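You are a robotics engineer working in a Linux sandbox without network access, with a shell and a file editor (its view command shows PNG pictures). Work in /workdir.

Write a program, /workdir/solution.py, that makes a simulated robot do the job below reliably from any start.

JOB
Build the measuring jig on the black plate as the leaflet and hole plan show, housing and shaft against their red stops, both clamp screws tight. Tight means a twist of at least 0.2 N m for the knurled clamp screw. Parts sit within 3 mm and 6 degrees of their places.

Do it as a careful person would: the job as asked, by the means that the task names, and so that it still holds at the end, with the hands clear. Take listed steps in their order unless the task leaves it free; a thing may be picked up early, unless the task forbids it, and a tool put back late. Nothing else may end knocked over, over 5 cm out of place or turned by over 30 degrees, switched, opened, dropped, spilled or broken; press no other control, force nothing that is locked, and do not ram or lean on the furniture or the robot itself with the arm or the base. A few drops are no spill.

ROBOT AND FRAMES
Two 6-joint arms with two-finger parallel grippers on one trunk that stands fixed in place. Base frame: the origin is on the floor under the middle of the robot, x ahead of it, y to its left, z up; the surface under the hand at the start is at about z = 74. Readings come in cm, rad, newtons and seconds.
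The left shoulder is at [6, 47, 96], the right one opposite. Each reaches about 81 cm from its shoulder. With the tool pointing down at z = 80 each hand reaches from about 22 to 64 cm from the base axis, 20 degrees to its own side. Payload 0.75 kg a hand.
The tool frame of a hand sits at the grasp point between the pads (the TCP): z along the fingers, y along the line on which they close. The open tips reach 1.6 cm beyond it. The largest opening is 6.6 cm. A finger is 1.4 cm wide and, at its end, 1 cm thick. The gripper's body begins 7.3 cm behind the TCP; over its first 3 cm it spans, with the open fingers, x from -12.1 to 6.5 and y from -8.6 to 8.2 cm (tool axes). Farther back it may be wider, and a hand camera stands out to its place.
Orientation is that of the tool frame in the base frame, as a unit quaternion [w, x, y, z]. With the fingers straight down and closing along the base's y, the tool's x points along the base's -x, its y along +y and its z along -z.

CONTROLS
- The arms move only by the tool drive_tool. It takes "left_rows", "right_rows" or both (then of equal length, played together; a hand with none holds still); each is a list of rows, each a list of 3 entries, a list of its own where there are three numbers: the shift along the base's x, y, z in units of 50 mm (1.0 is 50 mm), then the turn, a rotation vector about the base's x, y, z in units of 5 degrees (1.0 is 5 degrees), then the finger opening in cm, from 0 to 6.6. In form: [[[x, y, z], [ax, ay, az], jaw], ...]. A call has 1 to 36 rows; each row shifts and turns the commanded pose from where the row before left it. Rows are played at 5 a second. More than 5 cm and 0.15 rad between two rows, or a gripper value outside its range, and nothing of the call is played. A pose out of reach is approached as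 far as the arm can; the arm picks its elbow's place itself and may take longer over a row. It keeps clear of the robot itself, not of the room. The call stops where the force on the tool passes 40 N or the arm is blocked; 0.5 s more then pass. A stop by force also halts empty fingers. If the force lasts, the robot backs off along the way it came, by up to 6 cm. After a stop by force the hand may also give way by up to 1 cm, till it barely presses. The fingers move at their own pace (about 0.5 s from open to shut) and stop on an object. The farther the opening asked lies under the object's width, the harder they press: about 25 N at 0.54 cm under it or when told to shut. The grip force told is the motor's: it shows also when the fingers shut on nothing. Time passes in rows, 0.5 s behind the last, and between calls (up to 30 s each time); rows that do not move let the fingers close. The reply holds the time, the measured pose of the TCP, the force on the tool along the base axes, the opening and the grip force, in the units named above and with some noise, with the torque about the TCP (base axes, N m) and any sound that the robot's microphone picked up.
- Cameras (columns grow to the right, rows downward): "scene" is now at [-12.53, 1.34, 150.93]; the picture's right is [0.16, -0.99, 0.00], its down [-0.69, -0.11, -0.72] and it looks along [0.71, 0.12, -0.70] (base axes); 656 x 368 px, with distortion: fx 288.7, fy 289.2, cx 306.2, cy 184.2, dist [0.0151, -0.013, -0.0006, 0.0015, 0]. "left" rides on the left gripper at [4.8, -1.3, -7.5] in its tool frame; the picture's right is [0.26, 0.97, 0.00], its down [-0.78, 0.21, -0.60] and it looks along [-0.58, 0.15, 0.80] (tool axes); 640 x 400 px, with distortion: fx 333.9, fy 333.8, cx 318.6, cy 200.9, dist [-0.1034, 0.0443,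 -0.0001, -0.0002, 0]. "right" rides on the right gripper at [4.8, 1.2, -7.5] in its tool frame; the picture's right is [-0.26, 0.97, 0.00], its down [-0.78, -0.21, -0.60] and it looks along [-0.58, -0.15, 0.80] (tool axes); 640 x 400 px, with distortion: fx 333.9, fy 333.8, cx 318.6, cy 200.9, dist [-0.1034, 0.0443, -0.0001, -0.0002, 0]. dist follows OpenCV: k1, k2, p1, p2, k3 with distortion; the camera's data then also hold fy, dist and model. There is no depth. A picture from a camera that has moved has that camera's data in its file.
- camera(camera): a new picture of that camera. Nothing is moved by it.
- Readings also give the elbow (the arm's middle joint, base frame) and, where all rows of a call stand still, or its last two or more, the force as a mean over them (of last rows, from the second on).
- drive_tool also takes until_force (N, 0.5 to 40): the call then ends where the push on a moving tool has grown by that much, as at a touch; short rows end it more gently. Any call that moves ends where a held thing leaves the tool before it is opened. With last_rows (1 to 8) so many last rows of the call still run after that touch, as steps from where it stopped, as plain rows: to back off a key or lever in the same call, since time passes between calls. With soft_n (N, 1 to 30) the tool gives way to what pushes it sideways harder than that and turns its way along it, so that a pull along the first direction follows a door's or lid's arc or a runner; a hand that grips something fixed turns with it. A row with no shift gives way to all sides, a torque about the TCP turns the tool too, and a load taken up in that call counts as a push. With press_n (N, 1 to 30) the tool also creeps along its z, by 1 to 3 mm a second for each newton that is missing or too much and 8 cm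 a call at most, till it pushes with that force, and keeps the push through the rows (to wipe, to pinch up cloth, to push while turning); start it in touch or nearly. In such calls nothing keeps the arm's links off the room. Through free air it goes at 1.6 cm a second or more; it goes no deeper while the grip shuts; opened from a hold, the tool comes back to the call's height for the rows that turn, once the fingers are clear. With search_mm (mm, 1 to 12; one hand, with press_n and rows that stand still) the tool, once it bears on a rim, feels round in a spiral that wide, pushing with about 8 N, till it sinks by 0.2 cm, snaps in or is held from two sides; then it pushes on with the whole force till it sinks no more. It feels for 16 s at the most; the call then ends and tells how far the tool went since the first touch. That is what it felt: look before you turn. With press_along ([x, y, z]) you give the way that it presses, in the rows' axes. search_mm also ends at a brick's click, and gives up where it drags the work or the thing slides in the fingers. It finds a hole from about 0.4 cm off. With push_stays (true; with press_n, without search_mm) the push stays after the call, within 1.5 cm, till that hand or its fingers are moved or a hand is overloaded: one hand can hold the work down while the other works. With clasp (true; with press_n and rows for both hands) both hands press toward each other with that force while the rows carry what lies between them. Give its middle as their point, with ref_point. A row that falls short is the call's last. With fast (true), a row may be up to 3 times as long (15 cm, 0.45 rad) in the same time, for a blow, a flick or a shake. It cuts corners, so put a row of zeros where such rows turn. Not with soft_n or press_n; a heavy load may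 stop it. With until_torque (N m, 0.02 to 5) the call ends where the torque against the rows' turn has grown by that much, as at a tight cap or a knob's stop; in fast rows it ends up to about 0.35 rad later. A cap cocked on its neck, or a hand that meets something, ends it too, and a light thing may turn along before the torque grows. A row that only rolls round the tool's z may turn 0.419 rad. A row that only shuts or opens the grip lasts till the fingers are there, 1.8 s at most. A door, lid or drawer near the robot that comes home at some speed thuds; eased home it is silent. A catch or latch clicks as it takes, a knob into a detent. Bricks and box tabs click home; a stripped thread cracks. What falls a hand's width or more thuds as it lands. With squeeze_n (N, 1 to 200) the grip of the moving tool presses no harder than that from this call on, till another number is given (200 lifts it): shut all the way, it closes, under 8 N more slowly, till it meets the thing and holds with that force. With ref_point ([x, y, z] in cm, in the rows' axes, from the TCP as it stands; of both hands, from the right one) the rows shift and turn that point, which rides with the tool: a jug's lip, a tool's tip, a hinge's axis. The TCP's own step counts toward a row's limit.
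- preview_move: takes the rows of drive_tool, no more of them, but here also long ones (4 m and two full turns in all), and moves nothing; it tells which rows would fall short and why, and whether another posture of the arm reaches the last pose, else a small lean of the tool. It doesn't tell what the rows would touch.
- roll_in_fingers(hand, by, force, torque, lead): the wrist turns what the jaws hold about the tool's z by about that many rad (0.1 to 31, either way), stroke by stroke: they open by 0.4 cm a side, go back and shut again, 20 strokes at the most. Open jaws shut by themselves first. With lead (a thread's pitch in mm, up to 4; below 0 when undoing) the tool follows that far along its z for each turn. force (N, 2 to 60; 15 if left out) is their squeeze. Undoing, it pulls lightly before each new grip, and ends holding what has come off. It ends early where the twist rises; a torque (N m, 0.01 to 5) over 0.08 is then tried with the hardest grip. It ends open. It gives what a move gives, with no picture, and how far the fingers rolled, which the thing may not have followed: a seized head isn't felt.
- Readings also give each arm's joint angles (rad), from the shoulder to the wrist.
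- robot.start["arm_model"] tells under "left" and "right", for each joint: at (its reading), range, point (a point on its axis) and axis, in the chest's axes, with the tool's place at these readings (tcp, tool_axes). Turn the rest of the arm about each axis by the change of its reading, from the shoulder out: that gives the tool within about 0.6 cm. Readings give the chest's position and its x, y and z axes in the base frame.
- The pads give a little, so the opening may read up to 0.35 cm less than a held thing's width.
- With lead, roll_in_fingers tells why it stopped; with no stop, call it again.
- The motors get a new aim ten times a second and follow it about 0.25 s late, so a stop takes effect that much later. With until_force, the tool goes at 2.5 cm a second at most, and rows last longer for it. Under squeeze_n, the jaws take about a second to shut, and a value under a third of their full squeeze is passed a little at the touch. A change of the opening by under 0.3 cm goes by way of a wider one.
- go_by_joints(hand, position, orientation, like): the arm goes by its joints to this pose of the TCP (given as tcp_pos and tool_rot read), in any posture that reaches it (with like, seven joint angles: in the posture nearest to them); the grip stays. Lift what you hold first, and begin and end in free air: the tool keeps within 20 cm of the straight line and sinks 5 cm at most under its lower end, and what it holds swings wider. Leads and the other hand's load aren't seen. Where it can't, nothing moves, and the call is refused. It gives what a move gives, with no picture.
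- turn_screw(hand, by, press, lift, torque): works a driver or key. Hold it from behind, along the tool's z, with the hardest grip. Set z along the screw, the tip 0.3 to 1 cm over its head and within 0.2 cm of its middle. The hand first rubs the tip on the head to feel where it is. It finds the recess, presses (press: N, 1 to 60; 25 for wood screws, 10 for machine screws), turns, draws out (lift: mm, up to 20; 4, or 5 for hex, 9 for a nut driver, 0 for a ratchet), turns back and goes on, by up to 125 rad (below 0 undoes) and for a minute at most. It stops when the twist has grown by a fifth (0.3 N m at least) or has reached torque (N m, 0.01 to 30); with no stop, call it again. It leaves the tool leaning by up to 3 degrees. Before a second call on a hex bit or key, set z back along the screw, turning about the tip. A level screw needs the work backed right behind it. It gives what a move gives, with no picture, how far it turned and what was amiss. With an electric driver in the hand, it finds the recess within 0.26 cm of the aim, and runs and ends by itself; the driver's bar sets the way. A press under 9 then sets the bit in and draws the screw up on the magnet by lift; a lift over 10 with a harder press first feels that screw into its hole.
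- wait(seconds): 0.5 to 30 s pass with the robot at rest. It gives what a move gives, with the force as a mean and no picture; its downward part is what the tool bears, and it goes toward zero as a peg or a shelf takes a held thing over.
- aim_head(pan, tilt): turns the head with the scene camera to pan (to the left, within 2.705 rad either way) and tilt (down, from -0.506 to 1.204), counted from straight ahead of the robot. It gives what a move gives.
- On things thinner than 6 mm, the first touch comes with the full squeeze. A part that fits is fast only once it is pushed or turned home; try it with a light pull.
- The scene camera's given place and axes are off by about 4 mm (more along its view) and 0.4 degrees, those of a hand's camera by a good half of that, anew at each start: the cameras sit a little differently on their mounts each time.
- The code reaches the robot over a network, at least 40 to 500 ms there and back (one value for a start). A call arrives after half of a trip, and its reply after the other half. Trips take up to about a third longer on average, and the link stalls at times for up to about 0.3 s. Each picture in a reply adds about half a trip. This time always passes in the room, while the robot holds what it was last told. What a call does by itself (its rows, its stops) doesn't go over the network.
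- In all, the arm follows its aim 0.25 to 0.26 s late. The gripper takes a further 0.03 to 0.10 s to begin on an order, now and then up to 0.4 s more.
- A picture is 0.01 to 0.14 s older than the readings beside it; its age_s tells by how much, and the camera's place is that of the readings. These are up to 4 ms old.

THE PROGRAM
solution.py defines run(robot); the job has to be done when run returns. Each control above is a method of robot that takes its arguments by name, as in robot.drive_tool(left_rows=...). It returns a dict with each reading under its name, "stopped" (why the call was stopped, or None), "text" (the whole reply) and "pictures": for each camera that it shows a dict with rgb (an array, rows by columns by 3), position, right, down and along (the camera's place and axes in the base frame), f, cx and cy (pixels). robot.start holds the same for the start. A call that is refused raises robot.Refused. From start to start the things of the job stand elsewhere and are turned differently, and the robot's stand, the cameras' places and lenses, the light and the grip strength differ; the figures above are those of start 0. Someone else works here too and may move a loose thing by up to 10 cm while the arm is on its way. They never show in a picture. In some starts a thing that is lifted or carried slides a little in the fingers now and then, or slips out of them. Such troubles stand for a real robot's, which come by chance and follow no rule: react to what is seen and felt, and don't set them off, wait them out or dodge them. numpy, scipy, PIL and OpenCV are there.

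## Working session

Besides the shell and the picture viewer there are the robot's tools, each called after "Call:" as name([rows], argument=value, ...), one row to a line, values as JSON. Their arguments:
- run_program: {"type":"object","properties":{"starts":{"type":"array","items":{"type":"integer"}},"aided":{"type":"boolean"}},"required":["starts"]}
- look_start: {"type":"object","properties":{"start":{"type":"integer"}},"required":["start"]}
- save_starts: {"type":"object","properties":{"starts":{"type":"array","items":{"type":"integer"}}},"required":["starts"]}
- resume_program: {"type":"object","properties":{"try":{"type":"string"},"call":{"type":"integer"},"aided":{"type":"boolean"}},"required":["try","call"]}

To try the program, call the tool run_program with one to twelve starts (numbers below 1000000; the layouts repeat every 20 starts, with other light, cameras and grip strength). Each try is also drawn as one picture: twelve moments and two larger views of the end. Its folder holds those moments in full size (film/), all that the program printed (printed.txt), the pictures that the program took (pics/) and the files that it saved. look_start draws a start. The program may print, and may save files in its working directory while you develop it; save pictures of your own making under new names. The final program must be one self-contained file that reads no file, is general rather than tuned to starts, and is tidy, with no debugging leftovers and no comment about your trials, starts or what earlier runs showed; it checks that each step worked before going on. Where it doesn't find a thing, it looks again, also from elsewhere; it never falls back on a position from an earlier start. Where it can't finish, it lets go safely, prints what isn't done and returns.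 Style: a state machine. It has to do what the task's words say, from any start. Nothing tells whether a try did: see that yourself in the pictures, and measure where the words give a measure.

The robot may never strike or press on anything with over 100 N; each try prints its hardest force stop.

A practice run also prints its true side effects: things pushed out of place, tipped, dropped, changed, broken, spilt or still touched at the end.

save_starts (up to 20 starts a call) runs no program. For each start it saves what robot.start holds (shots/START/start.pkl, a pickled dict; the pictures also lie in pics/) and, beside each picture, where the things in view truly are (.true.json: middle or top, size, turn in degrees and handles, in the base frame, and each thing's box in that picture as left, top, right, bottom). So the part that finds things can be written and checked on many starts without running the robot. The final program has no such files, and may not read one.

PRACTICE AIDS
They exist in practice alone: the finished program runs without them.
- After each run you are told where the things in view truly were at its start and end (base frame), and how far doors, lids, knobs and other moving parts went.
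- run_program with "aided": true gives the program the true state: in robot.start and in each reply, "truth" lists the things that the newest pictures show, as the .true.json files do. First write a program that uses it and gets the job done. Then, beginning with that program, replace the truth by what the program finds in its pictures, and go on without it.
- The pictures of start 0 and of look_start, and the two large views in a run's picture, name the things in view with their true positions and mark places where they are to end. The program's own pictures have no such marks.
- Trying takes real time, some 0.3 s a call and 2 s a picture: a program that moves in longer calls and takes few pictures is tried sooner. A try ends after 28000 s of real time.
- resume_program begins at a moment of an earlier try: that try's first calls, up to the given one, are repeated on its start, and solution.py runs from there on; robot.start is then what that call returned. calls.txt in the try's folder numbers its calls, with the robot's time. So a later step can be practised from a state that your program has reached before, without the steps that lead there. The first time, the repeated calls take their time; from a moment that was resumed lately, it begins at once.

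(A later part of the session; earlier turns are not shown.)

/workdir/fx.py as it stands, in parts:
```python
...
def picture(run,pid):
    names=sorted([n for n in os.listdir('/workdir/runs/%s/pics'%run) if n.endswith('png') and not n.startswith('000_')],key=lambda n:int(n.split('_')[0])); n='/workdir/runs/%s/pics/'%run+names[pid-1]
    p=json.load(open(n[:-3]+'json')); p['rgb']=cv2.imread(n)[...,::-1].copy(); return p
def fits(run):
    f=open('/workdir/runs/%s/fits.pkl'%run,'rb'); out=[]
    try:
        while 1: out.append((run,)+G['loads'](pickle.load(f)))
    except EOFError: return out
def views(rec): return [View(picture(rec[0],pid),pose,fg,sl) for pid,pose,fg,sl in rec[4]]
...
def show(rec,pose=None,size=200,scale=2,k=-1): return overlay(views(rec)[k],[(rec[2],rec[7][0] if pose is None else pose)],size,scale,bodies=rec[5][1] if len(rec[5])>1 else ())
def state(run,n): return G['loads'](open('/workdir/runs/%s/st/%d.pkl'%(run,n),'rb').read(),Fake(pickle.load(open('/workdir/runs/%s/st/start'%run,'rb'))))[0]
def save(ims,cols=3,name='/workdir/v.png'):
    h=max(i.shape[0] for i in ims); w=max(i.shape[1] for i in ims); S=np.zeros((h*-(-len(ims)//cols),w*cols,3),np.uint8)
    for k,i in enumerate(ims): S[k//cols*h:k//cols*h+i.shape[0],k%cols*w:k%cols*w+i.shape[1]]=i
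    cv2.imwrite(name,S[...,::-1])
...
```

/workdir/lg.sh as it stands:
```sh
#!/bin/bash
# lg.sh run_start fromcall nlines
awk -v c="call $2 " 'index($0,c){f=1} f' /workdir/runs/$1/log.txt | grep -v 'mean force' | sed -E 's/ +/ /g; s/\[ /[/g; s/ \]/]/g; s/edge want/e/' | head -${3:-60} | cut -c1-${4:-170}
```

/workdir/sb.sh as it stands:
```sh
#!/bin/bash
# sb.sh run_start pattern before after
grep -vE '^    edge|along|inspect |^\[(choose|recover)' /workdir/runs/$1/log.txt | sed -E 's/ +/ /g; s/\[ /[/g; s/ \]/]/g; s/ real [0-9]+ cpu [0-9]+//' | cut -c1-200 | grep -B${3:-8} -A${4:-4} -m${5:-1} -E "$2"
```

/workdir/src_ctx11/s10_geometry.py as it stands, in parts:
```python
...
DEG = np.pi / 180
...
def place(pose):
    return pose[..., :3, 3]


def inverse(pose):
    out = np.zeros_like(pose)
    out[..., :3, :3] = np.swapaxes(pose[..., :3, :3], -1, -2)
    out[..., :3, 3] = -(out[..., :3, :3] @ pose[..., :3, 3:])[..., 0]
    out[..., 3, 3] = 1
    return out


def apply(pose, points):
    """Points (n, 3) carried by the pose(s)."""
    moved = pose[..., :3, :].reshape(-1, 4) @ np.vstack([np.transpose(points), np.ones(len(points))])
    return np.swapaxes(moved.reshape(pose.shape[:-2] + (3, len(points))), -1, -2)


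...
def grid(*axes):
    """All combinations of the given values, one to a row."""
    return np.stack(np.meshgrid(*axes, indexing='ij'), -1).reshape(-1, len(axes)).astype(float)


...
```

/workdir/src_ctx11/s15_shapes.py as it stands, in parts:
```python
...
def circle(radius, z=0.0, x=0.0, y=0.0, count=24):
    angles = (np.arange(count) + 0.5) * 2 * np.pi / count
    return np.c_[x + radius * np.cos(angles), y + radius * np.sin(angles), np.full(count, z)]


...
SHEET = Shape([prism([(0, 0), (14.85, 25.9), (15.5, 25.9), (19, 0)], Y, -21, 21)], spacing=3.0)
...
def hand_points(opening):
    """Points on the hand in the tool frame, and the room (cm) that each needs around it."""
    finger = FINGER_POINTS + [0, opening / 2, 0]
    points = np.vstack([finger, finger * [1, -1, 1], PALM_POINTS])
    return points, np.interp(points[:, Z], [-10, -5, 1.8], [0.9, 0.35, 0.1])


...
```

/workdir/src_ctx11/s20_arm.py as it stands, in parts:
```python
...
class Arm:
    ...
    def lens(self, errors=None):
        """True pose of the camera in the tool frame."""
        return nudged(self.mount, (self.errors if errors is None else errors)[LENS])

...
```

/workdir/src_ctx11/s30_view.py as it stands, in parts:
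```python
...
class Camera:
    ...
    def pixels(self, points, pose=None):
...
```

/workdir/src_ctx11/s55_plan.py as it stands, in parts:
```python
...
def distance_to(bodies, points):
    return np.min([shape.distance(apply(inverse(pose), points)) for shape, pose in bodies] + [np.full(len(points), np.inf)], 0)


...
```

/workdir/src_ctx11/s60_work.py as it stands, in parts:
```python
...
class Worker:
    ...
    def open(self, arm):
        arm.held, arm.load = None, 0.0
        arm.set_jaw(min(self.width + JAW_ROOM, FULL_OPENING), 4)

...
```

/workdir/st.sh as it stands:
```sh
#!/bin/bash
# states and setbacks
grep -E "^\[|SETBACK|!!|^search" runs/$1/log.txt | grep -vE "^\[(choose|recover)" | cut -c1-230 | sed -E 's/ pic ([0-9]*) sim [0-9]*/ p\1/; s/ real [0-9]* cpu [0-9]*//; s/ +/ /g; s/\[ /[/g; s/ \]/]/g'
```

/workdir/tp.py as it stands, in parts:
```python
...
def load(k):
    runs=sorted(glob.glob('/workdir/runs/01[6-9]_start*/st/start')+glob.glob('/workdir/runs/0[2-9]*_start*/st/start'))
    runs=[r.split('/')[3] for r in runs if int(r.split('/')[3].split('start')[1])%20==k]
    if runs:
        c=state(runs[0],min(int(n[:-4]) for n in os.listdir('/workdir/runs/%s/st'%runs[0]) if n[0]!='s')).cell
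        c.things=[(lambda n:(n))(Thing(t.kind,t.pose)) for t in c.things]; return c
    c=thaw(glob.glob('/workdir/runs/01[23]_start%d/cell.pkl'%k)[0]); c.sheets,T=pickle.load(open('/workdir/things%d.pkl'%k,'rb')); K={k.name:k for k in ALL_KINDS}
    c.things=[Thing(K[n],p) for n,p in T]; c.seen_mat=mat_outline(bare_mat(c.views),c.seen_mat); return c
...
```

```bash
cd /workdir; cat > tw.sh <<'E'
#!/bin/bash
# twists per screw
grep -E '^\[(run_down|tighten|inspect)|  arc|stroke|   screw|SETBACK' runs/$1/log.txt | awk '/^\[run_down/{on=1} on{ if(/^\[inspect/){next} if(/^\[/){printf "\n%s c%s ",$1,$3} else if(/arc/){printf "(%s %.0f lean %.0f %s) ",$2,$3,$4,($5<0?"c":"d")} else if(/SETBACK/){printf " **%s** ",substr($0,9,50)} else if(/stroke/){printf "%s%s ",$4,($2<2.3?"!"$2:"")} else if(/screw/){gsub(/\]/,"",$0); gsub(/\[/,"",$0); printf "z%.2f ",$5} }} END{print ""}' | sed -E 's/([ -])0\./\1./g'
E
chmod +x tw.sh; for r in 2 10 12 21 26 27 33 35 23 36 38; do echo -n "== $r"; ./tw.sh 018_start$r; done
```

```text
== 2== 10== 12== 21== 26== 27== 33== 35== 23== 36== 38awk: cmd. line:1: /^\[run_down/{on=1} on{ if(/^\[inspect/){next} if(/^\[/){printf "\n%s c%s ",$1,$3} else if(/arc/){printf "(%s %.0f lean %.0f %s) ",$2,$3,$4,($5<0?"c":"d")} else if(/SETBACK/){printf " **%s** ",substr($0,9,50)} else if(/stroke/){printf "%s%s ",$4,($2<2.3?"!"$2:"")} else if(/screw/){gsub(/\]/,"",$0); gsub(/\[/,"",$0); printf "z%.2f ",$5} }} END{print ""}
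awk: cmd. line:1:                                                                                                                                                                                                                                                                                                                                                    ^ syntax error
awk: cmd. line:1: /^\[run_down/{on=1} on{ if(/^\[inspect/){next} if(/^\[/){printf "\n%s c%s ",$1,$3} else if(/arc/){printf "(%s %.0f lean %.0f %s) ",$2,$3,$4,($5<0?"c":"d")} else if(/SETBACK/){printf " **%s** ",substr($0,9,50)} else if(/stroke/){printf "%s%s ",$4,($2<2.3?"!"$2:"")} else if(/screw/){gsub(/\]/,"",$0); gsub(/\[/,"",$0); printf "z%.2f ",$5} }} END{print ""}
awk: cmd. line:1:                                                                                                                                                                                                                                                                                                                                                    ^ syntax error
awk: cmd. line:1: /^\[run_down/{on=1} on{ if(/^\[inspect/){next} if(/^\[/){printf "\n%s c%s ",$1,$3} else if(/arc/){printf "(%s %.0f lean %.0f %s) ",$2,$3,$4,($5<0?"c":"d")} else if(/SETBACK/){printf " **%s** ",substr($0,9,50)} else if(/stroke/){printf "%s%s ",$4,($2<2.3?"!"$2:"")} else if(/screw/){gsub(/\]/,"",$0); gsub(/\[/,"",$0); printf "z%.2f ",$5} }} END{print ""}
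awk: cmd. line:1:                                                                                                                                                                                                                                                                                                                                                    ^ syntax error
awk: cmd. line:1: /^\[run_down/{on=1} on{ if(/^\[inspect/){next} if(/^\[/){printf "\n%s c%s ",$1,$3} else if(/arc/){printf "(%s %.0f lean %.0f %s) ",$2,$3,$4,($5<0?"c":"d")} else if(/SETBACK/){printf " **%s** ",substr($0,9,50)} else if(/stroke/){printf "%s%s ",$4,($2<2.3?"!"$2:"")} else if(/screw/){gsub(/\]/,"",$0); gsub(/\[/,"",$0); printf "z%.2f ",$5} }} END{print ""}
awk: cmd. line:1:                                                                                                                                                                                                                                                                                                                                                    ^ syntax error
awk: cmd. line:1: /^\[run_down/{on=1} on{ if(/^\[inspect/){next} if(/^\[/){printf "\n%s c%s ",$1,$3} else if(/arc/){printf "(%s %.0f lean %.0f %s) ",$2,$3,$4,($5<0?"c":"d")} else if(/SETBACK/){printf " **%s** ",substr($0,9,50)} else if(/stroke/){printf "%s%s ",$4,($2<2.3?"!"$2:"")} else if(/screw/){gsub(/\]/,"",$0); gsub(/\[/,"",$0); printf "z%.2f ",$5} }} END{print ""}
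awk: cmd. line:1:                                                                                                                                                                                                                                                                                                                                                    ^ syntax error
awk: cmd. line:1: /^\[run_down/{on=1} on{ if(/^\[inspect/){next} if(/^\[/){printf "\n%s c%s ",$1,$3} else if(/arc/){printf "(%s %.0f lean %.0f %s) ",$2,$3,$4,($5<0?"c":"d")} else if(/SETBACK/){printf " **%s** ",substr($0,9,50)} else if(/stroke/){printf "%s%s ",$4,($2<2.3?"!"$2:"")} else if(/screw/){gsub(/\]/,"",$0); gsub(/\[/,"",$0); printf "z%.2f ",$5} }} END{print ""}
awk: cmd. line:1:                                                                                                                                                                                                                                                                                                                                                    ^ syntax error
awk: cmd. line:1: /^\[run_down/{on=1} on{ if(/^\[inspect/){next} if(/^\[/){printf "\n%s c%s ",$1,$3} else if(/arc/){printf "(%s %.0f lean %.0f %s) ",$2,$3,$4,($5<0?"c":"d")} else if(/SETBACK/){printf " **%s** ",substr($0,9,50)} else if(/stroke/){printf "%s%s ",$4,($2<2.3?"!"$2:"")} else if(/screw/){gsub(/\]/,"",$0); gsub(/\[/,"",$0); printf "z%.2f ",$5} }} END{print ""}
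awk: cmd. line:1:                                                                                                                                                                                                                                                                                                                                                    ^ syntax error
awk: cmd. line:1: /^\[run_down/{on=1} on{ if(/^\[inspect/){next} if(/^\[/){printf "\n%s c%s ",$1,$3} else if(/arc/){printf "(%s %.0f lean %.0f %s) ",$2,$3,$4,($5<0?"c":"d")} else if(/SETBACK/){printf " **%s** ",substr($0,9,50)} else if(/stroke/){printf "%s%s ",$4,($2<2.3?"!"$2:"")} else if(/screw/){gsub(/\]/,"",$0); gsub(/\[/,"",$0); printf "z%.2f ",$5} }} END{print ""}
awk: cmd. line:1:                                                                                                                                                                                                                                                                                                                                                    ^ syntax error
awk: cmd. line:1: /^\[run_down/{on=1} on{ if(/^\[inspect/){next} if(/^\[/){printf "\n%s c%s ",$1,$3} else if(/arc/){printf "(%s %.0f lean %.0f %s) ",$2,$3,$4,($5<0?"c":"d")} else if(/SETBACK/){printf " **%s** ",substr($0,9,50)} else if(/stroke/){printf "%s%s ",$4,($2<2.3?"!"$2:"")} else if(/screw/){gsub(/\]/,"",$0); gsub(/\[/,"",$0); printf "z%.2f ",$5} }} END{print ""}
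awk: cmd. line:1:                                                                                                                                                                                                                                                                                                                                                    ^ syntax error
awk: cmd. line:1: /^\[run_down/{on=1} on{ if(/^\[inspect/){next} if(/^\[/){printf "\n%s c%s ",$1,$3} else if(/arc/){printf "(%s %.0f lean %.0f %s) ",$2,$3,$4,($5<0?"c":"d")} else if(/SETBACK/){printf " **%s** ",substr($0,9,50)} else if(/stroke/){printf "%s%s ",$4,($2<2.3?"!"$2:"")} else if(/screw/){gsub(/\]/,"",$0); gsub(/\[/,"",$0); printf "z%.2f ",$5} }} END{print ""}
awk: cmd. line:1:                                                                                                                                                                                                                                                                                                                                                    ^ syntax error
awk: cmd. line:1: /^\[run_down/{on=1} on{ if(/^\[inspect/){next} if(/^\[/){printf "\n%s c%s ",$1,$3} else if(/arc/){printf "(%s %.0f lean %.0f %s) ",$2,$3,$4,($5<0?"c":"d")} else if(/SETBACK/){printf " **%s** ",substr($0,9,50)} else if(/stroke/){printf "%s%s ",$4,($2<2.3?"!"$2:"")} else if(/screw/){gsub(/\]/,"",$0); gsub(/\[/,"",$0); printf "z%.2f ",$5} }} END{print ""}
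awk: cmd. line:1:                                                                                                                                                                                                                                                                                                                                                    ^ syntax error
```

```bash
cd /workdir; cat > tw.py <<'E'
import sys,re
for r in sys.argv[1:]:
    print('\n==',r,end=''); on=False
    for l in open('/workdir/runs/%s/log.txt'%r):
        w=l.replace('[',' ').replace(']',' ').split()
        if l.startswith(('[run_down','[tighten')): on=True; print('\n',w[0],w[2],end=' ')
        elif l.startswith('[') : on=False
        if not on or not w: continue
        if w[0]=='arc': print('(%s %.0f lean %.0f%s)'%(w[1],float(w[2]),float(w[3]),'c' if float(w[4])<0 else 'd'),end=' ')
        elif w[0]=='stroke': print('%d%s'%(round(float(w[3])*100),'' if float(w[1])>2.3 else '!'+w[1]),end=' ')
        elif w[0]=='screw': print('z'+w[4],end=' ')
        elif w[0]=='SETBACK': print('**',l[8:80].strip(),end=' ')
print()
E
python3 tw.py 018_start{2,10,12,21,26,27,33,35,23,36,38}
```

```text
== 018_start2
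 run_down 1170 (right 75 lean 34c) z4.81 -15 -14 -4 z4.72 -5 -6 -3 z4.63 -11 -9 -4 z4.55 -7 -4 -13 z4.48 -6 -18 -5 z4.4 -3 -7 -13 z4.33 -7 
 tighten 1324 (right 60 lean 34c) z4.33 -5 -2 z4.28 -3 0 -8 z4.19 -7 -8 -12 z4.13 0 -1 31 z4.09 29 19 23 z4.09 
 run_down 1661 (right 82 lean 34c) z4.82 0 -1 -3 z4.74 -1 1 -9 z4.65 -14 -15 -5 z4.56 -8 3 -6 z4.48 -15 1 -5 z4.39 -7 -11 -7 z4.3 
 tighten 1784 (right 60 lean 34c) z4.29 -4 -3 z4.3 -9 -8 -9 z4.24 -10 -5 -2 z4.17 -4 24 26 z4.15 24 26 
== 018_start10
 run_down 1022 (right 38 lean 34c) z4.83 -4 -11 -11 z4.82 -13 -8 -16 z4.77 -13 -9 -7 z4.73 -10 -7 -3 z4.68 -4 -6 -6 z4.64 -5 -3 -8 z4.59 -8 -5 -15 z4.56 -2 -8 5 z4.52 6 -8 0 z4.49 1 8 -4 z4.45 0 1 0 z4.41 -4 -6 -8 z4.37 0 -20 2 z4.35 -8 -13 -14 z4.29 
 tighten 1370 (right 38 lean 34c) z4.27 3 -3 z4.28 3 -9 -11 z4.23 -7 -8 6 z4.21 -8 -3 -8 z4.17 20 19 16 z4.14 20 20 23 z4.14 17 26 
 run_down 1610 (left 105 lean 34c) z4.81 -3 4 0 z4.68 -11 -12 0 z4.55 -9 0 2 z4.44 -6 -12 -4 z4.35 -8 -4 
 tighten 1729 (left 60 lean 23c) z4.29 -4 -1 z4.3 -4 -2 -1 z4.24 7 0 -6 z4.18 -1 13 28 z4.13 33 34 
== 018_start12
 run_down 1093 (left 98 lean 23c) z4.81 1 -2 -1 z4.73 1 0 1 z4.63 1 3 -1 z4.54 -1 -3 11 z4.44 -1 -2 -1 z4.33 -1 
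 tighten 1205 (left 60 lean 23c) z4.27 4 0 z4.31 -7 -3 -1 z4.24 -3 0 0 z4.19 8 14 20 z4.17 18 18 24 z4.16 27 
 run_down 1453 (left 150 lean 0c) z4.81 5 11 4 z4.68 7 7 8 z4.53 14 11 4 z4.37 1 1 
 tighten 1531 (left 60 lean 0c) z4.27 6 0 z4.24 1 6 7 z4.19 10 3 20 z4.14 22 26 28 z4.14 
== 018_start21
 run_down 930 (left 105 lean 23c) z4.8 -4 -2 -4 z4.73 8 4 -7 z4.61 -2 -8 -6 z4.52 -5 0 -4 z4.41 -3 -3 -6 z4.31 -4 
 tighten 1065 (left 60 lean 23c) z4.2 -5 -9 z4.26 -12 -3 -4 z4.21 -6 13 11 z4.19 22 18 
 run_down 1207 (left 150 lean 0c) z4.86 2 4 2 z4.64 5 3 8 z4.48 4 9 3 z4.32 4 
 tighten 1294 (left 60 lean 0c) z4.34 2 3 z4.31 6 7 6 z4.24 5 8 2 z4.19 4 20 0!0.01 ** the stroke round the screw was cut short 
 tighten 1394 (left 60 lean 0c) z4.19 2 -1 z4.16 17 10 11!2.3 ** the left arm was stopped: stopped in row 2 (left hand): the held thing l 
 tighten 1445 (left 60 lean 0c) z4.17 3 6 z4.16 30 26 26 z4.15 27 
== 018_start26
 run_down 968 (right 105 lean 34c) z4.84 -7 -3 -12 z4.72 -6 -6 7 z4.61 -3 -15 -5 z4.49 -2 -4 -6 z4.37 -4 -2 0 z4.25 
 tighten 1098 (right 60 lean 34c) z4.29 -2 -1 z4.28 -13 -6 -15 z4.21 3 6 17 z4.16 19 15 8 z4.16 17 8 10 z4.16 6 20 1 z4.16 8 10 16 z4.16 15 22 7 z4.16 12 19 16 z4.16 21 16 16 z4.16 18 ** the screw does not tighten 
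 tighten 1355 (right 60 lean 23c) z4.21 4 1 z4.21 23 20 29 z4.19 24 
 run_down 1522 (left 120 lean 23c) z4.8 -2 -3 -6 z4.67 2 -1 -4 z4.56 7 2 -4 z4.43 -1 6 4 z4.31 2 
 tighten 1630 (left 60 lean 23c) z4.25 0 -4 z4.26 -5 -4 -7 z4.2 -2 -9 -6 z4.13 27 29 25 z4.1 28 
== 018_start27
 run_down 867 (left 105 lean 23c) z4.79 -10 -1 -4 z4.7 -3 -6 -7 z4.59 -5 -2 -8 z4.49 -4 -8 -4 z4.38 3 1 7 z4.27 
 tighten 1003 (left 60 lean 23c) z4.23 -4 -3 z4.28 -13 10 -10 z4.22 -3 -7 -1 z4.16 24 17 11 z4.14 15 
 run_down 1208 (left 150 lean 0c) z4.77 3 6 4 z4.61 3 2 3 z4.45 6 8 2 z4.29 
 tighten 1273 (left 60 lean 0c) z4.23 0 4 z4.29 9 2 4 z4.23 3 3 2 z4.16 2 2 6 z4.11 6 40 35 z4.07 29 29 
== 018_start33
 run_down 1053 (left 150 lean 11c) z4.81 -1 -1 6 z4.65 -1 0 -7 z4.5 -2 1 -4 z4.35 -5 
 tighten 1127 (left 60 lean 11c) z4.3 -3 -5 z4.3 -3 2 4 z4.21 8 6 -6 z4.17 -3 19 26 z4.11 25 20 
 run_down 1380 (left 150 lean 0c) z4.8 7 1 5 z4.62 3 3 8 z4.45 2 5 2 z4.32 8 
 tighten 1450 (left 60 lean 0c) z4.21 -2 6 z4.24 5 8 8 z4.18 14 -1 8 z4.12 6 22 31 z4.1 30 31 
== 018_start35
 run_down 943 (right 98 lean 34c) z4.83 -1 -15 -3 z4.78 -16 -2 2 z4.66 0 -14 -1 z4.58 -7 -4 -8 z4.46 -12 0 -9 z4.37 -3 1 
 tighten 1081 (left 60 lean 23c) z4.29 -1 -6 z4.3 -6 -8 -7 z4.24 -6 -5 28 z4.18 31 34 32 z4.18 
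 run_down 1248 (left 150 lean 0c) z4.81 0 4 4 z4.68 8 8 6 z4.53 -1 9 3 z4.37 4 1 
 tighten 1334 (left 60 lean 0c) z4.25 3 -1 z4.2 3 5 11 z4.12 3 4 48 z4.08 33 34 33 z4.1 
== 018_start23
 run_down 976 (right 150 lean 11c) z4.78 3 1 1 z4.63 0 -3 4 z4.47 2 0 -1 z4.32 5 
 tighten 1060 (right 60 lean 11c) z4.26 0 -2 z4.28 -2 0 1 z4.2 7 -2 -1 z4.13 0 33 35 z4.12 31 28 
 run_down 1263 (left 150 lean 0c) z4.81 9 10 7 z4.66 7 8 3 z4.5 -1 7 7 z4.34 3 
 tighten 1338 (left 60 lean 0c) z4.29 2 0 z4.29 2 7 4 z4.22 11 0 7 z4.15 0 3 25 z4.11 25 23 24 z4.09 
== 018_start36
 run_down 938 (left 150 lean 11c) z4.79 -6 2 3 z4.64 -2 -5 -5 z4.5 6 1 0 z4.34 10 
 tighten 1019 (left 60 lean 11c) z4.23 3 -1 z4.28 3 1 4 z4.2 4 -4 1 z4.14 2 11 34 z4.1 41 36 38 z4.09 
 run_down 1172 (left 150 lean 0c) z4.79 4 5 9 z4.61 1 5 4 z4.43 5 3 4 z4.27 
 tighten 1239 (left 60 lean 0c) z4.31 2 -1 z4.31 10 7 9 z4.24 3 8 7 z4.18 7 9 4 z4.12 9 30 34 z4.07 34 38 
== 018_start38
 run_down 868 (left 98 lean 23c) z4.82 2 2 7 z4.73 -7 -2 -1 z4.63 5 3 -1 z4.55 -1 4 -1 z4.44 0 0 -2 z4.34 0 -5 
 tighten 988 (left 60 lean 23c) z4.23 -6 -6 z4.28 -3 0 -1 z4.23 0 2 12 z4.18 12 10 19 z4.17 19 
 run_down 1167 (left 150 lean 0c) z4.84 6 5 6 z4.65 4 4 6 z4.47 4 3 0 z4.33 3 
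 tighten 1243 (left 60 lean 0c) z4.34 3 3 z4.27 3 8 7 z4.21 2 7 5 z4.14 5 15 23 z4.09 31 22 28 z4.09 
```

```bash
cd /workdir; for r in 10 33; do echo "== $r"; grep -E "^\[(fetch|shove|inspect|run_down|tighten)|inspect (housing|stop pin (A3|A5|C2))|pushed|apart|SETBACK|confirm" runs/018_start$r/log.txt | awk '/fetch.*housing/{on=1} on' | sed -E 's/ +/ /g; s/\[ /[/g; s/ \]/]/g; s/ pic [0-9]+ sim [0-9]+ real [0-9]+ cpu [0-9]+//' | grep -v "apart A9" | awk '/apart/{printf "%s",$0; next} /inspect stop/{printf " %s%s %s %s|",$4,$11,$12,""; next} {print}' | cut -c1-220; done
```

```text
== 10
[fetch] call 859 housing [-10.5 -29.94 -0.63] > the rests right cost 5.8 lean 45c w3.5
 pushed 0.82 [-0.36 -0.24 -0.69] [0. 0. 0. 0. 0. 0.]
 confirm 0.88 21.9 [0.49 0.59 -0.01 0.21 0.21 -0.49] [-0.66 -0.15 -0.83]
[inspect] call 886 
 inspect housing the rests False 0.84 131.2 [-0.41 0.65 -0.12 -0.27 0.18 -0.53] [0.24 0.79 -0.96]
 A30.25 -0. | C2-1.52 0.28 | A50.18 0.27 | apart A3 0.02 apart C2 -0.00 apart A5 0.10[fetch] call 900 strap [-12.19 -43.81 -1.49] > B6 right cost 7.9 lean 35d w1.8
 confirm 0.96 17.3 [0.24 0.47 0. -0.06 -0. 0.02] []
[fetch] call 932 strap [-13.71 -12.51 -1.55] > D4 left cost 4.0 lean 34d w1.8
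 confirm 0.97 19.9 [0.03 -0.47 -0. -0.01 -0.03 0.04] []
[inspect] call 964 
 inspect housing the rests False 0.87 120.7 [-0.36 0.42 0.05 -0.12 0.18 -0.41] [0.21 0.65 -0.66]
 A30.28 -0.02 | C2-1.31 0.24 | A50.18 0.02 | apart A3 0.02 apart C2 0.01 apart A5 0.07[fetch] call 981 clamp screw [3.52 -25.82 -1.06] > B6 right cost 3.0 lean 25c w2.6
 confirm 0.83 10.2 [0.06 0.15 -0.07 0.12 0.53 0.] []
[run_down] call 1022 
[tighten] call 1370 
[inspect] call 1525 
 inspect housing the rests False 0.85 111.6 [-0.67 0.19 -0.08 -0.03 0.12 -0.74] [0.43 1.22 -0.58]
 A30.27 0.12 | C2-1.05 -0.1 | A50.19 0.26 |[fetch] call 1540 clamp screw [-0.76 -31.93 -1.08] > the mat right cost 8.2 lean 1d w2.6
[fetch] call 1575 clamp screw [-14.68 -6.66 -1.06] > D4 right cost 3.2 lean 24c w2.6
 confirm 0.84 10.2 [-0.05 0.03 0.1 0.08 -0.34 0.] []
[run_down] call 1610 
[tighten] call 1729 
[inspect] call 1822 
 inspect housing the rests False 0.87 103.0 [-0.65 -0.03 -0.03 0.1 0.14 -0.54] [0.47 1.04 -0.24]
 A30.21 0.21 | C2-1.02 0.09 | A5-0.19 0.19 |
== 33
[fetch] call 589 housing [-4.35 -26.19 -0.64] > the rests left cost 3.9 lean 40c w3.5
SETBACK the left arm was stopped: stopped in row 6 (left hand): the force on the tool passed its limit at 40 N (the readings are from after the stop); the commanded pose is now the measured one
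[inspect] call 628 
 A30.08 -0.16 | A50.25 0.02 | C20.53 0.19 |[fetch] call 641 housing [-14.83 -3.02 -0.57] > the rests left cost 0.0 lean 1c w3.5
SETBACK the left arm was stopped: stopped in row 9 (left hand): the held thing left the tool; the commanded pose is now the measured one
[inspect] call 665 
 A3-0.11 -0.05 | A50.14 0.2 | C20.32 0.13 |[fetch] call 677 housing [-14.82 -3.43 -0.6] > the rests left cost 0.0 lean 0d w3.5
 pushed 0.77 [4.31 4.4 0.96] [0. 0. 0. 0. 0. 0.]
 pushed 0.78 [2.58 2.82 0.47] [0. 0. 0. 0. 0. 0.]
 pushed 0.77 [1.42 1.54 -0.27] [0. 0.7 0. 0. 0. 0.14]
 pushed 0.77 [-0.33 -0.07 -0.01] [0. 0.35 0. 0. 0. 0.07]
 confirm 0.80 35.3 [0.87 -0.03 -0.15 -0.17 -0.13 -0.16] [-0.9 -0.73 -0.08]
[inspect] call 713 
 A3-0.24 1.82 | A50.38 1.01 | C20.24 0.42 | inspect housing the rests False 0.82 130.1 [0.91 -0.45 -0.21 0.05 0.29 -0.31] [-1.05 -0.72 0.29]
 apart A3 0.01 apart A5 -0.01 apart C2 0.02[fetch] call 725 strap [-0.66 -47.82 -1.54] > B6 right cost 2.7 lean 22d w1.8
 confirm 0.94 21.8 [0.71 0.57 -0.04 0.01 0.38 -0.4] []
[fetch] call 757 strap [16.91 -17.23 -1.53] > the mat right cost 11.8 lean 33c w1.8
[fetch] call 783 strap [-14.78 -17.15 -1.56] > D4 left cost 2.4 lean 2c w1.8
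 confirm 0.95 26.0 [0.71 -0.73 -0.06 -0.15 -0.14 -1.26] []
[inspect] call 818 
 A3-0.21 2. | A50.18 1.45 | C20.09 0.11 | inspect housing the rests False 0.79 121.7 [0.93 -0.12 -0.07 -0.08 0.02 -0.16] [-0.98 -0.82 0.02]
 apart A3 0.02 apart A5 0.00 apart C2 0.00[fetch] call 832 clamp screw [17.61 -29.5 -1.17] > the mat right cost 9.7 lean 18c w2.6
[fetch] call 869 clamp screw [-15.16 -9.4 -1.13] > B6 left cost 2.9 lean 24c w2.6
SETBACK the strap at B6 has shifted
[inspect] call 959 
 A3-0.01 1.75 | A50.06 3.48 | C20.14 0.33 | inspect housing the rests False 0.80 119.7 [1.17 -0.37 -0.16 0. 0.3 0.85] [-0.96 -1.85 0.82]
 apart A3 0.01 apart A5 0.02 apart C2 0.08[fetch] call 972 strap [2.41 -3.12 3.65] > B6 left cost 0.2 lean 11d w1.8
 confirm 0.98 28.6 [1.07 -0.1 -0.05 -0.07 0.21 -0.87] []
[inspect] call 1000 
 A30.14 1.8 | A50.22 3.8 | C20.07 0.22 | inspect housing the rests False 0.82 118.5 [1.28 -0.5 -0.12 -0.01 0.12 0.83] [-1.04 -1.92 0.95]
 apart A3 0.00 apart A5 0.03 apart C2 0.09[fetch] call 1014 clamp screw [-15.01 -10.07 -1.15] > B6 left cost 3.8 lean 25c w2.6
 confirm 0.82 12.3 [-0.14 0.22 0.06 0.47 0.54 -0.] []
[run_down] call 1053 
[tighten] call 1127 
[inspect] call 1218 
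 A3-0.01 1.49 | A50.22 3.77 | C20.14 0.1 | inspect housing the rests False 0.85 117.2 [1.15 -0.31 -0.11 0.15 0.23 0.92] [-0.91 -1.87 0.83]
 apart A3 -0.00 apart A5 0.03 apart C2 0.08[fetch] call 1231 clamp screw [15.23 -5.54 -1.09] > the mat left cost 12.3 lean 31c w2.6
SETBACK the fingers have no proper hold of the clamp screw
[inspect] call 1272 
 A30.03 1.52 | A50. 3.73 | C20.21 0.09 | inspect housing the rests False 0.82 105.2 [1.25 -0.29 -0.21 0.05 0.11 0.91] [-1. -1.95 0.79]
 apart A3 -0.01 apart A5 0.02 apart C2 0.07[fetch] call 1308 clamp screw [22.21 -11.78 -1.12] > the mat left cost 6.3 lean 49c w2.7
[fetch] call 1342 clamp screw [-14.98 -17.18 -1.12] > D4 left cost 2.8 lean 25c w2.6
 confirm 0.81 11.1 [-0.01 0.07 0.09 0.06 -0.06 -0.] []
[run_down] call 1380 
[tighten] call 1450 
[inspect] call 1540 
 A30.16 1.24 | A50.2 3.67 | C20.35 0.26 | inspect housing the rests False 0.76 110.5 [1.11 -0.68 -0.25 0.1 -0.03 0.98] [-0.8 -1.84 1.22]
```

```bash
cd /workdir; ./sb.sh 018_start2 'shaft is not well' 26 12 | grep -v sync; ./st.sh 018_start2 | awk '/strap/{on=1} on' | cut -c1-150
```

```text
 trim 21 [-0.04 0.21 0.27 0.01 -0.04 -0.03]
 confirm 0.96 13.0 [-0.06 -0.07 0.12 0.13 -0.3 1.11] []
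 truth [-3. -12. 0.9] yaw 91.0 tilt 0 est-true [-0.11 -0.09 0.12]
[fetch] call 781 pic 114 sim 1187 shaft [-4.92 -46.07 -0.93] > the vees right cost 0.8 lean 11d w2.4
 locate ['0.90', '0.94', '0.94'] [-0.72 -0.49 -0.82 -0.02 -0.14 -0.05] [-4.99 -46.12 -1.02]
 locate ['0.93', '0.96', '0.96'] [0.12 -0.06 -0.11 0. 0.01 0.01] [-4.98 -46.12 -1.03]
 locate ['0.94', '0.97', '0.97'] [-0.05 -0.04 0. 0. 0.03 -0.01] [-4.98 -46.13 -1.03]
 grip [0.04 -0. 0.09 0. 0.08 0.] 2.33 2.4
 truth [-5. -46. -0.8] yaw -97.0 tilt 0 est-true [0.17 -1.26 -2.27]
[put] call 796 pic 117 sim 1210 lean 11d
 trim 10 [0.24 0.42 0.2 -0.16 -0.05 -0.06]
 in hand 0.92 0.92 20.6 [0.16 -0.89 0.19 0.07 0.09 0.17] 2.33
 trim 9 [0.09 -0.14 -0.2 -0.01 0. 0.01]
 in hand 0.91 0.91 20.6 [0.09 0.04 -0.05 0.01 0.04 0.03] 2.33
 laid -0.06 [-1.16 1.38 -0.63 0.84 -1.02 0.03]
 trim 10 [-0.37 -0.19 0.47 -0.02 -0.01 0.]
 pushed 0.89 [3.04] [0. 0. 0. 0. 0. 0.]
 trim 8 [0.34 0.11 0.16 0. 0. -0.01]
 pushed 0.90 [1.18] [0. 0. 0. 0. 0. 0.]
 trim 7 [-0.24 0.08 -0.07 -0.01 -0.02 -0.02]
 pushed 0.91 [-0.71] [0. 0. 0. 0. 0. 0.]
 trim 13 [-0.09 0.26 0.19 0.03 0.02 0.04]
 confirm 0.93 23.3 [1.84 -0.07 -0.1 -0. -0.28 -0.31] [-1.85]
 locate ['0.73', '0.52', '0.96'] [0.97 -1.75 -0.97 0. 0.35 -0.45] [0.54 -12. 2.91]
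SETBACK the shaft is not well seated at the vees
 truth [0.5 -12. 3.] yaw 90.0 tilt 11 est-true [0.36 0. -0.93]
[inspect] call 818 pic 123 sim 1237 
 trim 20 [-0.1 -0.35 -0.89 -0.04 0.08 0.15]
 trim 28 [0.75 0.18 0.21 0.21 -0.01 -0.15]
 trim 27 [-0.21 -0.24 -0.01 0.02 -0.02 0.02]
[shove] call 833 pic 126 sim 1260 shaft [0.54 -12. 2.91] > the vees right cost 0.6 lean 11d w2.4
[sweep] call 98 p22 strap [16.46 -42. -1.52] [-5.46 -1.22 0.]
[search] call 107 p22 
search 0 2 [] []
[fetch] call 116 p24 vee block [11.02 18.29 -1.34] > the mat left cost 4.3 lean 38c w3.6
[put] call 134 p27 lean 38c
[fetch] call 147 p29 rest post [1.92 46.97 -0.38] > B3 left cost 3.1 lean 33c w1.8
[put] call 164 p32 lean 34c
[fetch] call 183 p34 rest post [-16.51 9.83 -0.37] > B5 right cost 2.4 lean 33c w1.8
[put] call 199 p37 lean 34c
[fetch] call 218 p39 rest post [-2.01 39.25 -0.69] > the mat left cost 10.7 lean 1d w1.8
[put] call 236 p42 lean 11c
[fetch] call 249 p44 rest post [-14.77 5.05 -1.12] > C4 right cost 5.0 lean 45c w1.8
[put] call 266 p47 lean 45d
[fetch] call 287 p49 stop pin [-2.76 24.64 1.71] > A3 left cost 4.5 lean 45d w1.2
[put] call 303 p52 lean 45d
[fetch] call 323 p54 stop pin [8.51 30.04 1.75] > E2 left cost 9.5 lean 23c w1.2
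[put] call 340 p57 lean 23c
[fetch] call 357 p59 stop pin [-5.96 8.96 1.6] > A5 right cost 3.9 lean 40d w1.2
[put] call 375 p62 lean 39d
[fetch] call 397 p64 stop pin [-8.31 30.04 1.76] > E3 left cost 7.6 lean 22c w1.2
[put] call 413 p67 lean 23c
[fetch] call 433 p69 stop pin [-5.99 6. 1.64] > A9 right cost 1.6 lean 34d w1.2
[put] call 452 p72 lean 34d
[fetch] call 476 p74 stop pin [2.9 35.45 1.77] > C2 left cost 1.7 lean 22c w1.2
[put] call 492 p77 lean 23c
[fetch] call 514 p79 heel post [-12.72 14.74 0.51] > B7 right cost 2.1 lean 34c w1.6
[put] call 530 p82 lean 34c
[fetch] call 555 p84 heel post [7.3 42.21 0.53] > E4 left cost 1.6 lean 22c w1.6
[put] call 572 p87 lean 23c
[fetch] call 598 p89 reference ball [-6.01 45.54 1.26] > E1 left cost 2.1 lean 34d w1.8
[put] call 616 p92 lean 34d
[fetch] call 633 p94 vee block [-13.54 30.74 0.17] > E3 left cost 9.2 lean 23d w1.4
[put] call 647 p97 lean 23d
[fetch] call 666 p99 vee block [-5.99 5.95 0.92] > B9 right cost 2.4 lean 21c w2.8
[put] call 683 p102 lean 23c
[fetch] call 706 p104 vee block [-9.14 51.47 -1.34] > the mat left cost 12.6 lean 0d w2.8
[put] call 722 p107 lean 0c
[fetch] call 736 p109 vee block [-14.91 11.79 -1.28] > D9 right cost 6.1 lean 45c w2.8
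[put] call 754 p112 lean 45d
[fetch] call 781 p114 shaft [-4.92 -46.07 -0.93] > the vees right cost 0.8 lean 11d w2.4
[put] call 796 p117 lean 11d
SETBACK the shaft is not well seated at the vees
[inspect] call 818 p123 
[shove] call 833 p126 shaft [0.54 -12. 2.91] > the vees right cost 0.6 lean 11d w2.4
[inspect] call 854 p132 
[fetch] call 868 p135 housing [-10.38 -24.1 -0.57] > the rests right cost 3.1 lean 39d w3.5
[put] call 883 p138 lean 39d
[inspect] call 923 p154 
[fetch] call 938 p157 strap [-14.55 -11.75 -1.49] > B6 right cost 4.7 lean 40c w1.8
[put] call 953 p160 lean 40c
[fetch] call 973 p162 strap [12.92 -43.06 -1.58] > D4 right cost 7.1 lean 34d w1.8
[put] call 985 p165 lean 34d
[inspect] call 1066 p172 
[fetch] call 1081 p175 clamp screw [2.57 -30.64 -1.37] > B6 right cost 2.6 lean 34d w2.6
[put] call 1101 p178 lean 40c
[run_down] call 1170 p184 
[tighten] call 1324 p191 
[inspect] call 1426 p197 
[fetch] call 1439 p200 clamp screw [12.84 -33.56 -0.94] > the mat right cost 10.8 lean 27c w2.6
SETBACK the fingers have no proper hold of the clamp screw
[search] call 1453 p203 
search 0 2 [] []
[inspect] call 1462 p205 
[fetch] call 1477 p208 clamp screw [12.87 -33.61 -1.04] > the mat right cost 10.8 lean 27c w2.6
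SETBACK the fingers have no proper hold of the clamp screw
[search] call 1493 p211 
search 0 2 [] []
[inspect] call 1502 p213 
[fetch] call 1516 p216 clamp screw [12.93 -33.53 -1.11] > the mat right cost 11.1 lean 28c w2.6
SETBACK the fingers have no proper hold of the clamp screw
[search] call 1531 p219 
search 0 2 [] []
[inspect] call 1540 p221 
[fetch] call 1555 p224 clamp screw [12.9 -33.59 -1.03] > the mat right cost 10.7 lean 28c w2.6
 !! 1573 stopped in row 3 (right hand): the held thing left the tool; the commanded pose is now the measured one {'stopped in row 3 (right hand)': 'th
SETBACK the right arm was stopped: stopped in row 3 (right hand): the held thing left the tool; the commanded pose is now the measured one
[inspect] call 1573 p227 
[fetch] call 1588 p230 clamp screw [12.75 -33.64 -0.72] > the mat right cost 11.4 lean 27c w2.6
[put] call 1608 p233 lean 31c
[fetch] call 1621 p235 clamp screw [-9.76 -49.34 -1.21] > D4 right cost 3.3 lean 37d w2.6
[put] call 1636 p238 lean 45c
[run_down] call 1661 p240 
[tighten] call 1784 p247 
[inspect] call 1886 p252 
[withdraw] call 1901 p255 
[report] call 1903 p255 
```

```bash
cd /workdir; export OPENBLAS_NUM_THREADS=1; for c in 1439 1477 1516 1555 1588; do ./lg.sh 018_start2 $c 16 150 | grep -vE "sync|choose|^ e " | awk '/\[(put|recover)/{exit} {print}'; done; cat > t.py <<'E'
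from fx import *
r='018_start2'
F=[f for f in fits(r) if 1439<f[1]<=1453]
f=F[-1]
G_=[f for f in fits(r) if 1588<f[1]<=1608]
save([picture(r,201)['rgb'],picture(r,203)['rgb'],show(f,size=200),picture(r,233)['rgb']],2)
E
python3 t.py
```

```text
[fetch] call 1439 pic 200 sim 2168 real 3060 cpu 74 clamp screw [12.84 -33.56 -0.94] > the mat right cost 10.8 lean 27c w2.6
 locate ['0.76', '0.78', '0.78'] [-0.06 -1.73 -0.46 1.37 3.86 -0.45] [14.19 -34.2 -0.88]
 locate ['0.79', '0.23', '0.82', '0.82'] [-0.38 0.58 1.04 0. 0.01 -0.54] [14.15 -34.14 -0.78]
 locate ['0.78', '0.81', '0.81'] [0.36 0.15 0.32 0. 0.01 -0.09] [14.19 -34.13 -0.74]
 grip [11.12 -0. 12.81 0. 1.23 -0.] 0.01 2.6
SETBACK the fingers have no proper hold of the clamp screw
 
[fetch] call 1477 pic 208 sim 2229 real 3121 cpu 76 clamp screw [12.87 -33.61 -1.04] > the mat right cost 10.8 lean 27c w2.6
 locate ['0.75', '0.77', '0.78'] [-0.58 -1.21 0.43 1.65 4.57 -0.45] [14.16 -34.2 -0.87]
 locate ['0.80', '0.26', '0.83', '0.83'] [-0.37 0.61 1.1 0. 0.01 -0.44] [14.12 -34.14 -0.76]
 locate ['0.78', '0.82', '0.82'] [0.32 0.08 0.2 0. 0.01 -0.07] [14.15 -34.13 -0.74]
 grip [8.15 -0. 11.12 0. 0.9 -0.] 0.0 2.6
SETBACK the fingers have no proper hold of the clamp screw
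 
[fetch] call 1516 pic 216 sim 2297 real 3193 cpu 78 clamp screw [12.93 -33.53 -1.11] > the mat right cost 11.1 lean 28c w2.6
 locate ['0.74', '0.71', '0.78'] [-1.19 -2.06 1.19 1.67 4.75 -0.28] [14.16 -34.2 -0.86]
 locate ['0.80', '0.23', '0.83', '0.83'] [-0.27 0.6 1.1 0. 0.01 -0.44] [14.14 -34.14 -0.75]
 locate ['0.79', '0.83', '0.83'] [0.12 0.19 0.32 0. 0. -0.05] [14.15 -34.12 -0.72]
 grip [11.33 -0. 14.66 0. 1.32 -0.] 0.01 2.6
SETBACK the fingers have no proper hold of the clamp screw
 
[fetch] call 1555 pic 224 sim 2365 real 3264 cpu 79 clamp screw [12.9 -33.59 -1.03] > the mat right cost 10.7 lean 28c w2.6
 locate ['0.75', '0.74', '0.75'] [-1.06 -1.42 0.11 0.12 0.48 0.52] [14.14 -34.2 -0.9]
 locate ['0.77', '0.23', '0.81', '0.82'] [-0.51 0.48 1.37 1.5 4.22 -0.93] [14.09 -34.15 -0.76]
 locate ['0.79', '0.83', '0.83'] [0.1 0.26 0.43 0.01 0.02 -0.21] [14.1 -34.12 -0.72]
 !! 1573 stopped in row 3 (right hand): the held thing left the tool; the commanded pose is now the measured one {'stopped in row 3 (right hand)': 'th
SETBACK the right arm was stopped: stopped in row 3 (right hand): the held thing left the tool; the commanded pose is now the measured one
 
[fetch] call 1588 pic 230 sim 2421 real 3319 cpu 81 clamp screw [12.75 -33.64 -0.72] > the mat right cost 11.4 lean 27c w2.6
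 locate ['0.78', '0.82', '0.83'] [-1.08 0. 0.01 0. 0. 1.08] [13.99 -34.12 -0.72]
 locate ['0.76', '0.26', '0.80', '0.80'] [0.11 -0.02 -0.04 0. 0. 0.08] [14. -34.13 -0.72]
 locate ['0.75', '0.78', '0.78'] [0.26 -0.75 -0.51 0. 0. -0.22] [14.03 -34.2 -0.77]
 grip [-0.04 0. 0.4 0. -0.13 0.] 2.45 2.6
```

View /workdir/v.png

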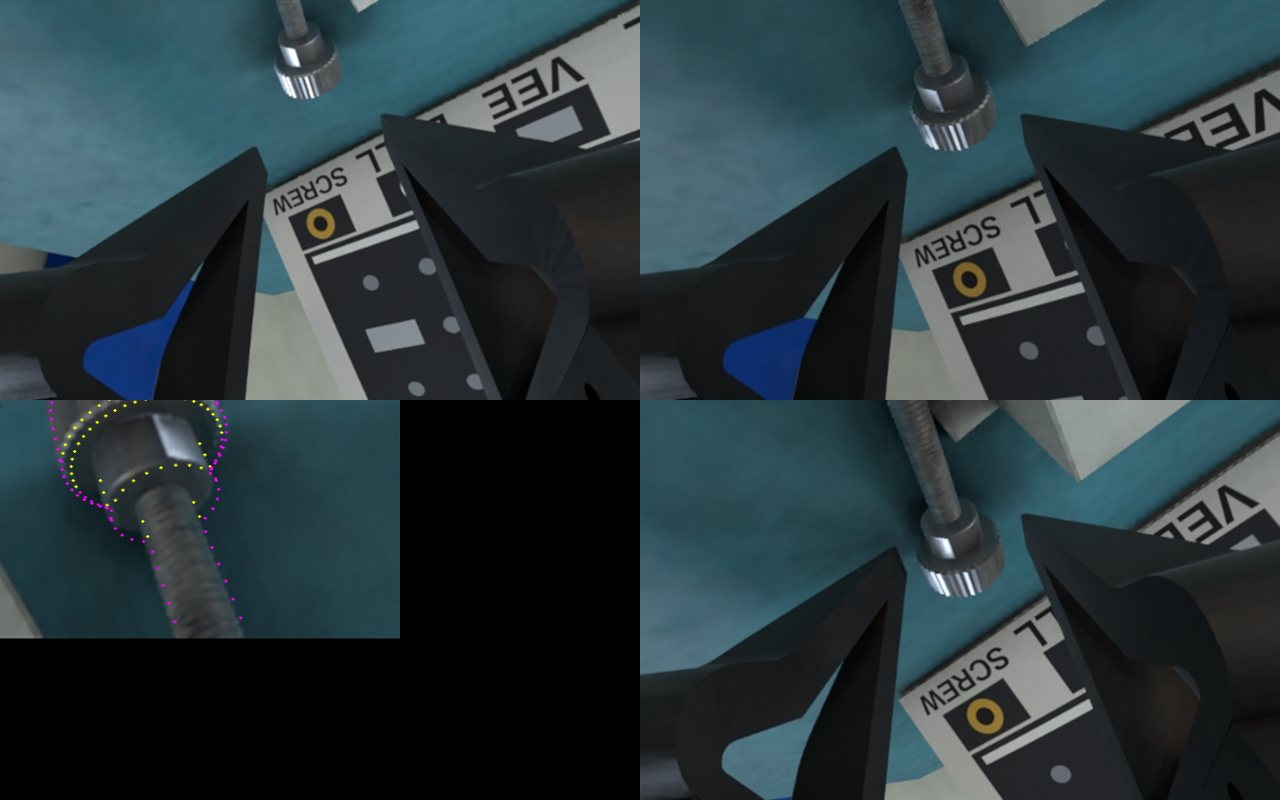

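```bash
cd /workdir; export OPENBLAS_NUM_THREADS=1; ./lg.sh 018_start2 1439 16 150 | grep "^ e "; cat > t.py <<'E'
from fx import *
r='018_start2'
j=state(r,1439); c=j.cell; arm=c.arms[1]
for lo,hi in ((1439,1453),(1477,1493),(1516,1531),(1588,1605)):
    f=[f for f in fits(r) if lo<f[1]<=hi and len(f[4])==3][-1]; v=views(f)[-1]
    tool=v.pose@inverse(arm.lens()); H=hand_points(3.8)[0]; P=apply(tool,H)
    for nm,b in [('sheet',(SHEET,s)) for s in c.sheets]+[(t.kind.name,(t.shape,t.pose)) for t in c.things]:
        d=distance_to([b],P)
        if d.min()<2 and nm!='clamp screw': print(lo,nm,'%.2f'%d.min(),H[d.argmin()],P[d.argmin()])
for s in c.sheets: print(place(s),np.arctan2(s[1,0],s[0,0])/DEG, apply(s,np.array([[7.42,0,12.95]]))+[56,-5,76])
import json,glob
for n in glob.glob('shots/2/pics/*scene*true.json')+glob.glob('shots/2/*scene*true.json'):
    T=json.load(open(n)); T=T if isinstance(T,list) else T.get('things',T)
    for t in T:
        if 'plan' in str(t.get('name')) or 'leaf' in str(t.get('name')): print(t)
f=[f for f in fits(r) if 1439<f[1]<=1453 and len(f[4])==3][-1]; v=views(f)[-1]
im=v.picture['rgb'].copy()
for s in c.sheets:
    for p in v.pixels(apply(s,np.vstack([grid([0],np.linspace(-21,21,85),[0]),np.linspace([0,-21,0],[14.85,-21,25.9],60),np.linspace([0,21,0],[14.85,21,25.9],60)]))):
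        if np.isfinite(p).all() and abs(p).max()<2000: cv2.circle(im,(int(p[0]),int(p[1])),2,(255,0,255),-1)
save([im],1)
E
python3 t.py
```

```text
 e [-4.21 0.87 -18.49] left [-3.97 0.05 -16.03 -0.16 1.21 0.05] F [-3.6, 0.3, 1.5] dq [1.17 24.73 -1.18 -0.43 -2.22 1.4] True 0.0
 e [-3.97 0.05 -16.03] left [-3.96 -0.06 -15.91 -0.27 1.22 0.03] F [-2.3, 0.0, 0.9] dq [1.28 25.31 -2.62 -1.35 -1.26 1.07] True 0.0
 e [-3.96 -0.06 -15.91] left [-5.06 -0.12 -16.27 -0.16 1.35 0.2] F [-13.0, -2.5, 1.8] dq [0.24 14.09 20.56 1.91 -12.63 -1.72] True 0.0
1439 screw rack 1.51 [ 1.74  2.66 -1.9 ] [ 14.51 -31.31   3.3 ]
1477 screw rack 1.28 [ 1.74  2.66 -1.9 ] [ 14.29 -31.32   3.03]
1516 screw rack 1.53 [ 1.56  2.24 -1.75] [ 14.5  -31.65   3.42]
1588 screw rack 0.66 [ 1.74  2.66 -1.9 ] [ 13.44 -32.06   2.55]
[27.23 23.56 -1.9 ] 9.74329937940918 [[90.54 19.81 87.05]]
[ 22.65 -23.47  -1.9 ] 3.743299379409178 [[ 86.06 -27.98  87.05]]Traceback (most recent call last):
  File "/workdir/t.py", line 17, in <module>
    im=v.picture['rgb'].copy()
       ^^^^^^^^^
AttributeError: 'View' object has no attribute 'picture'
```

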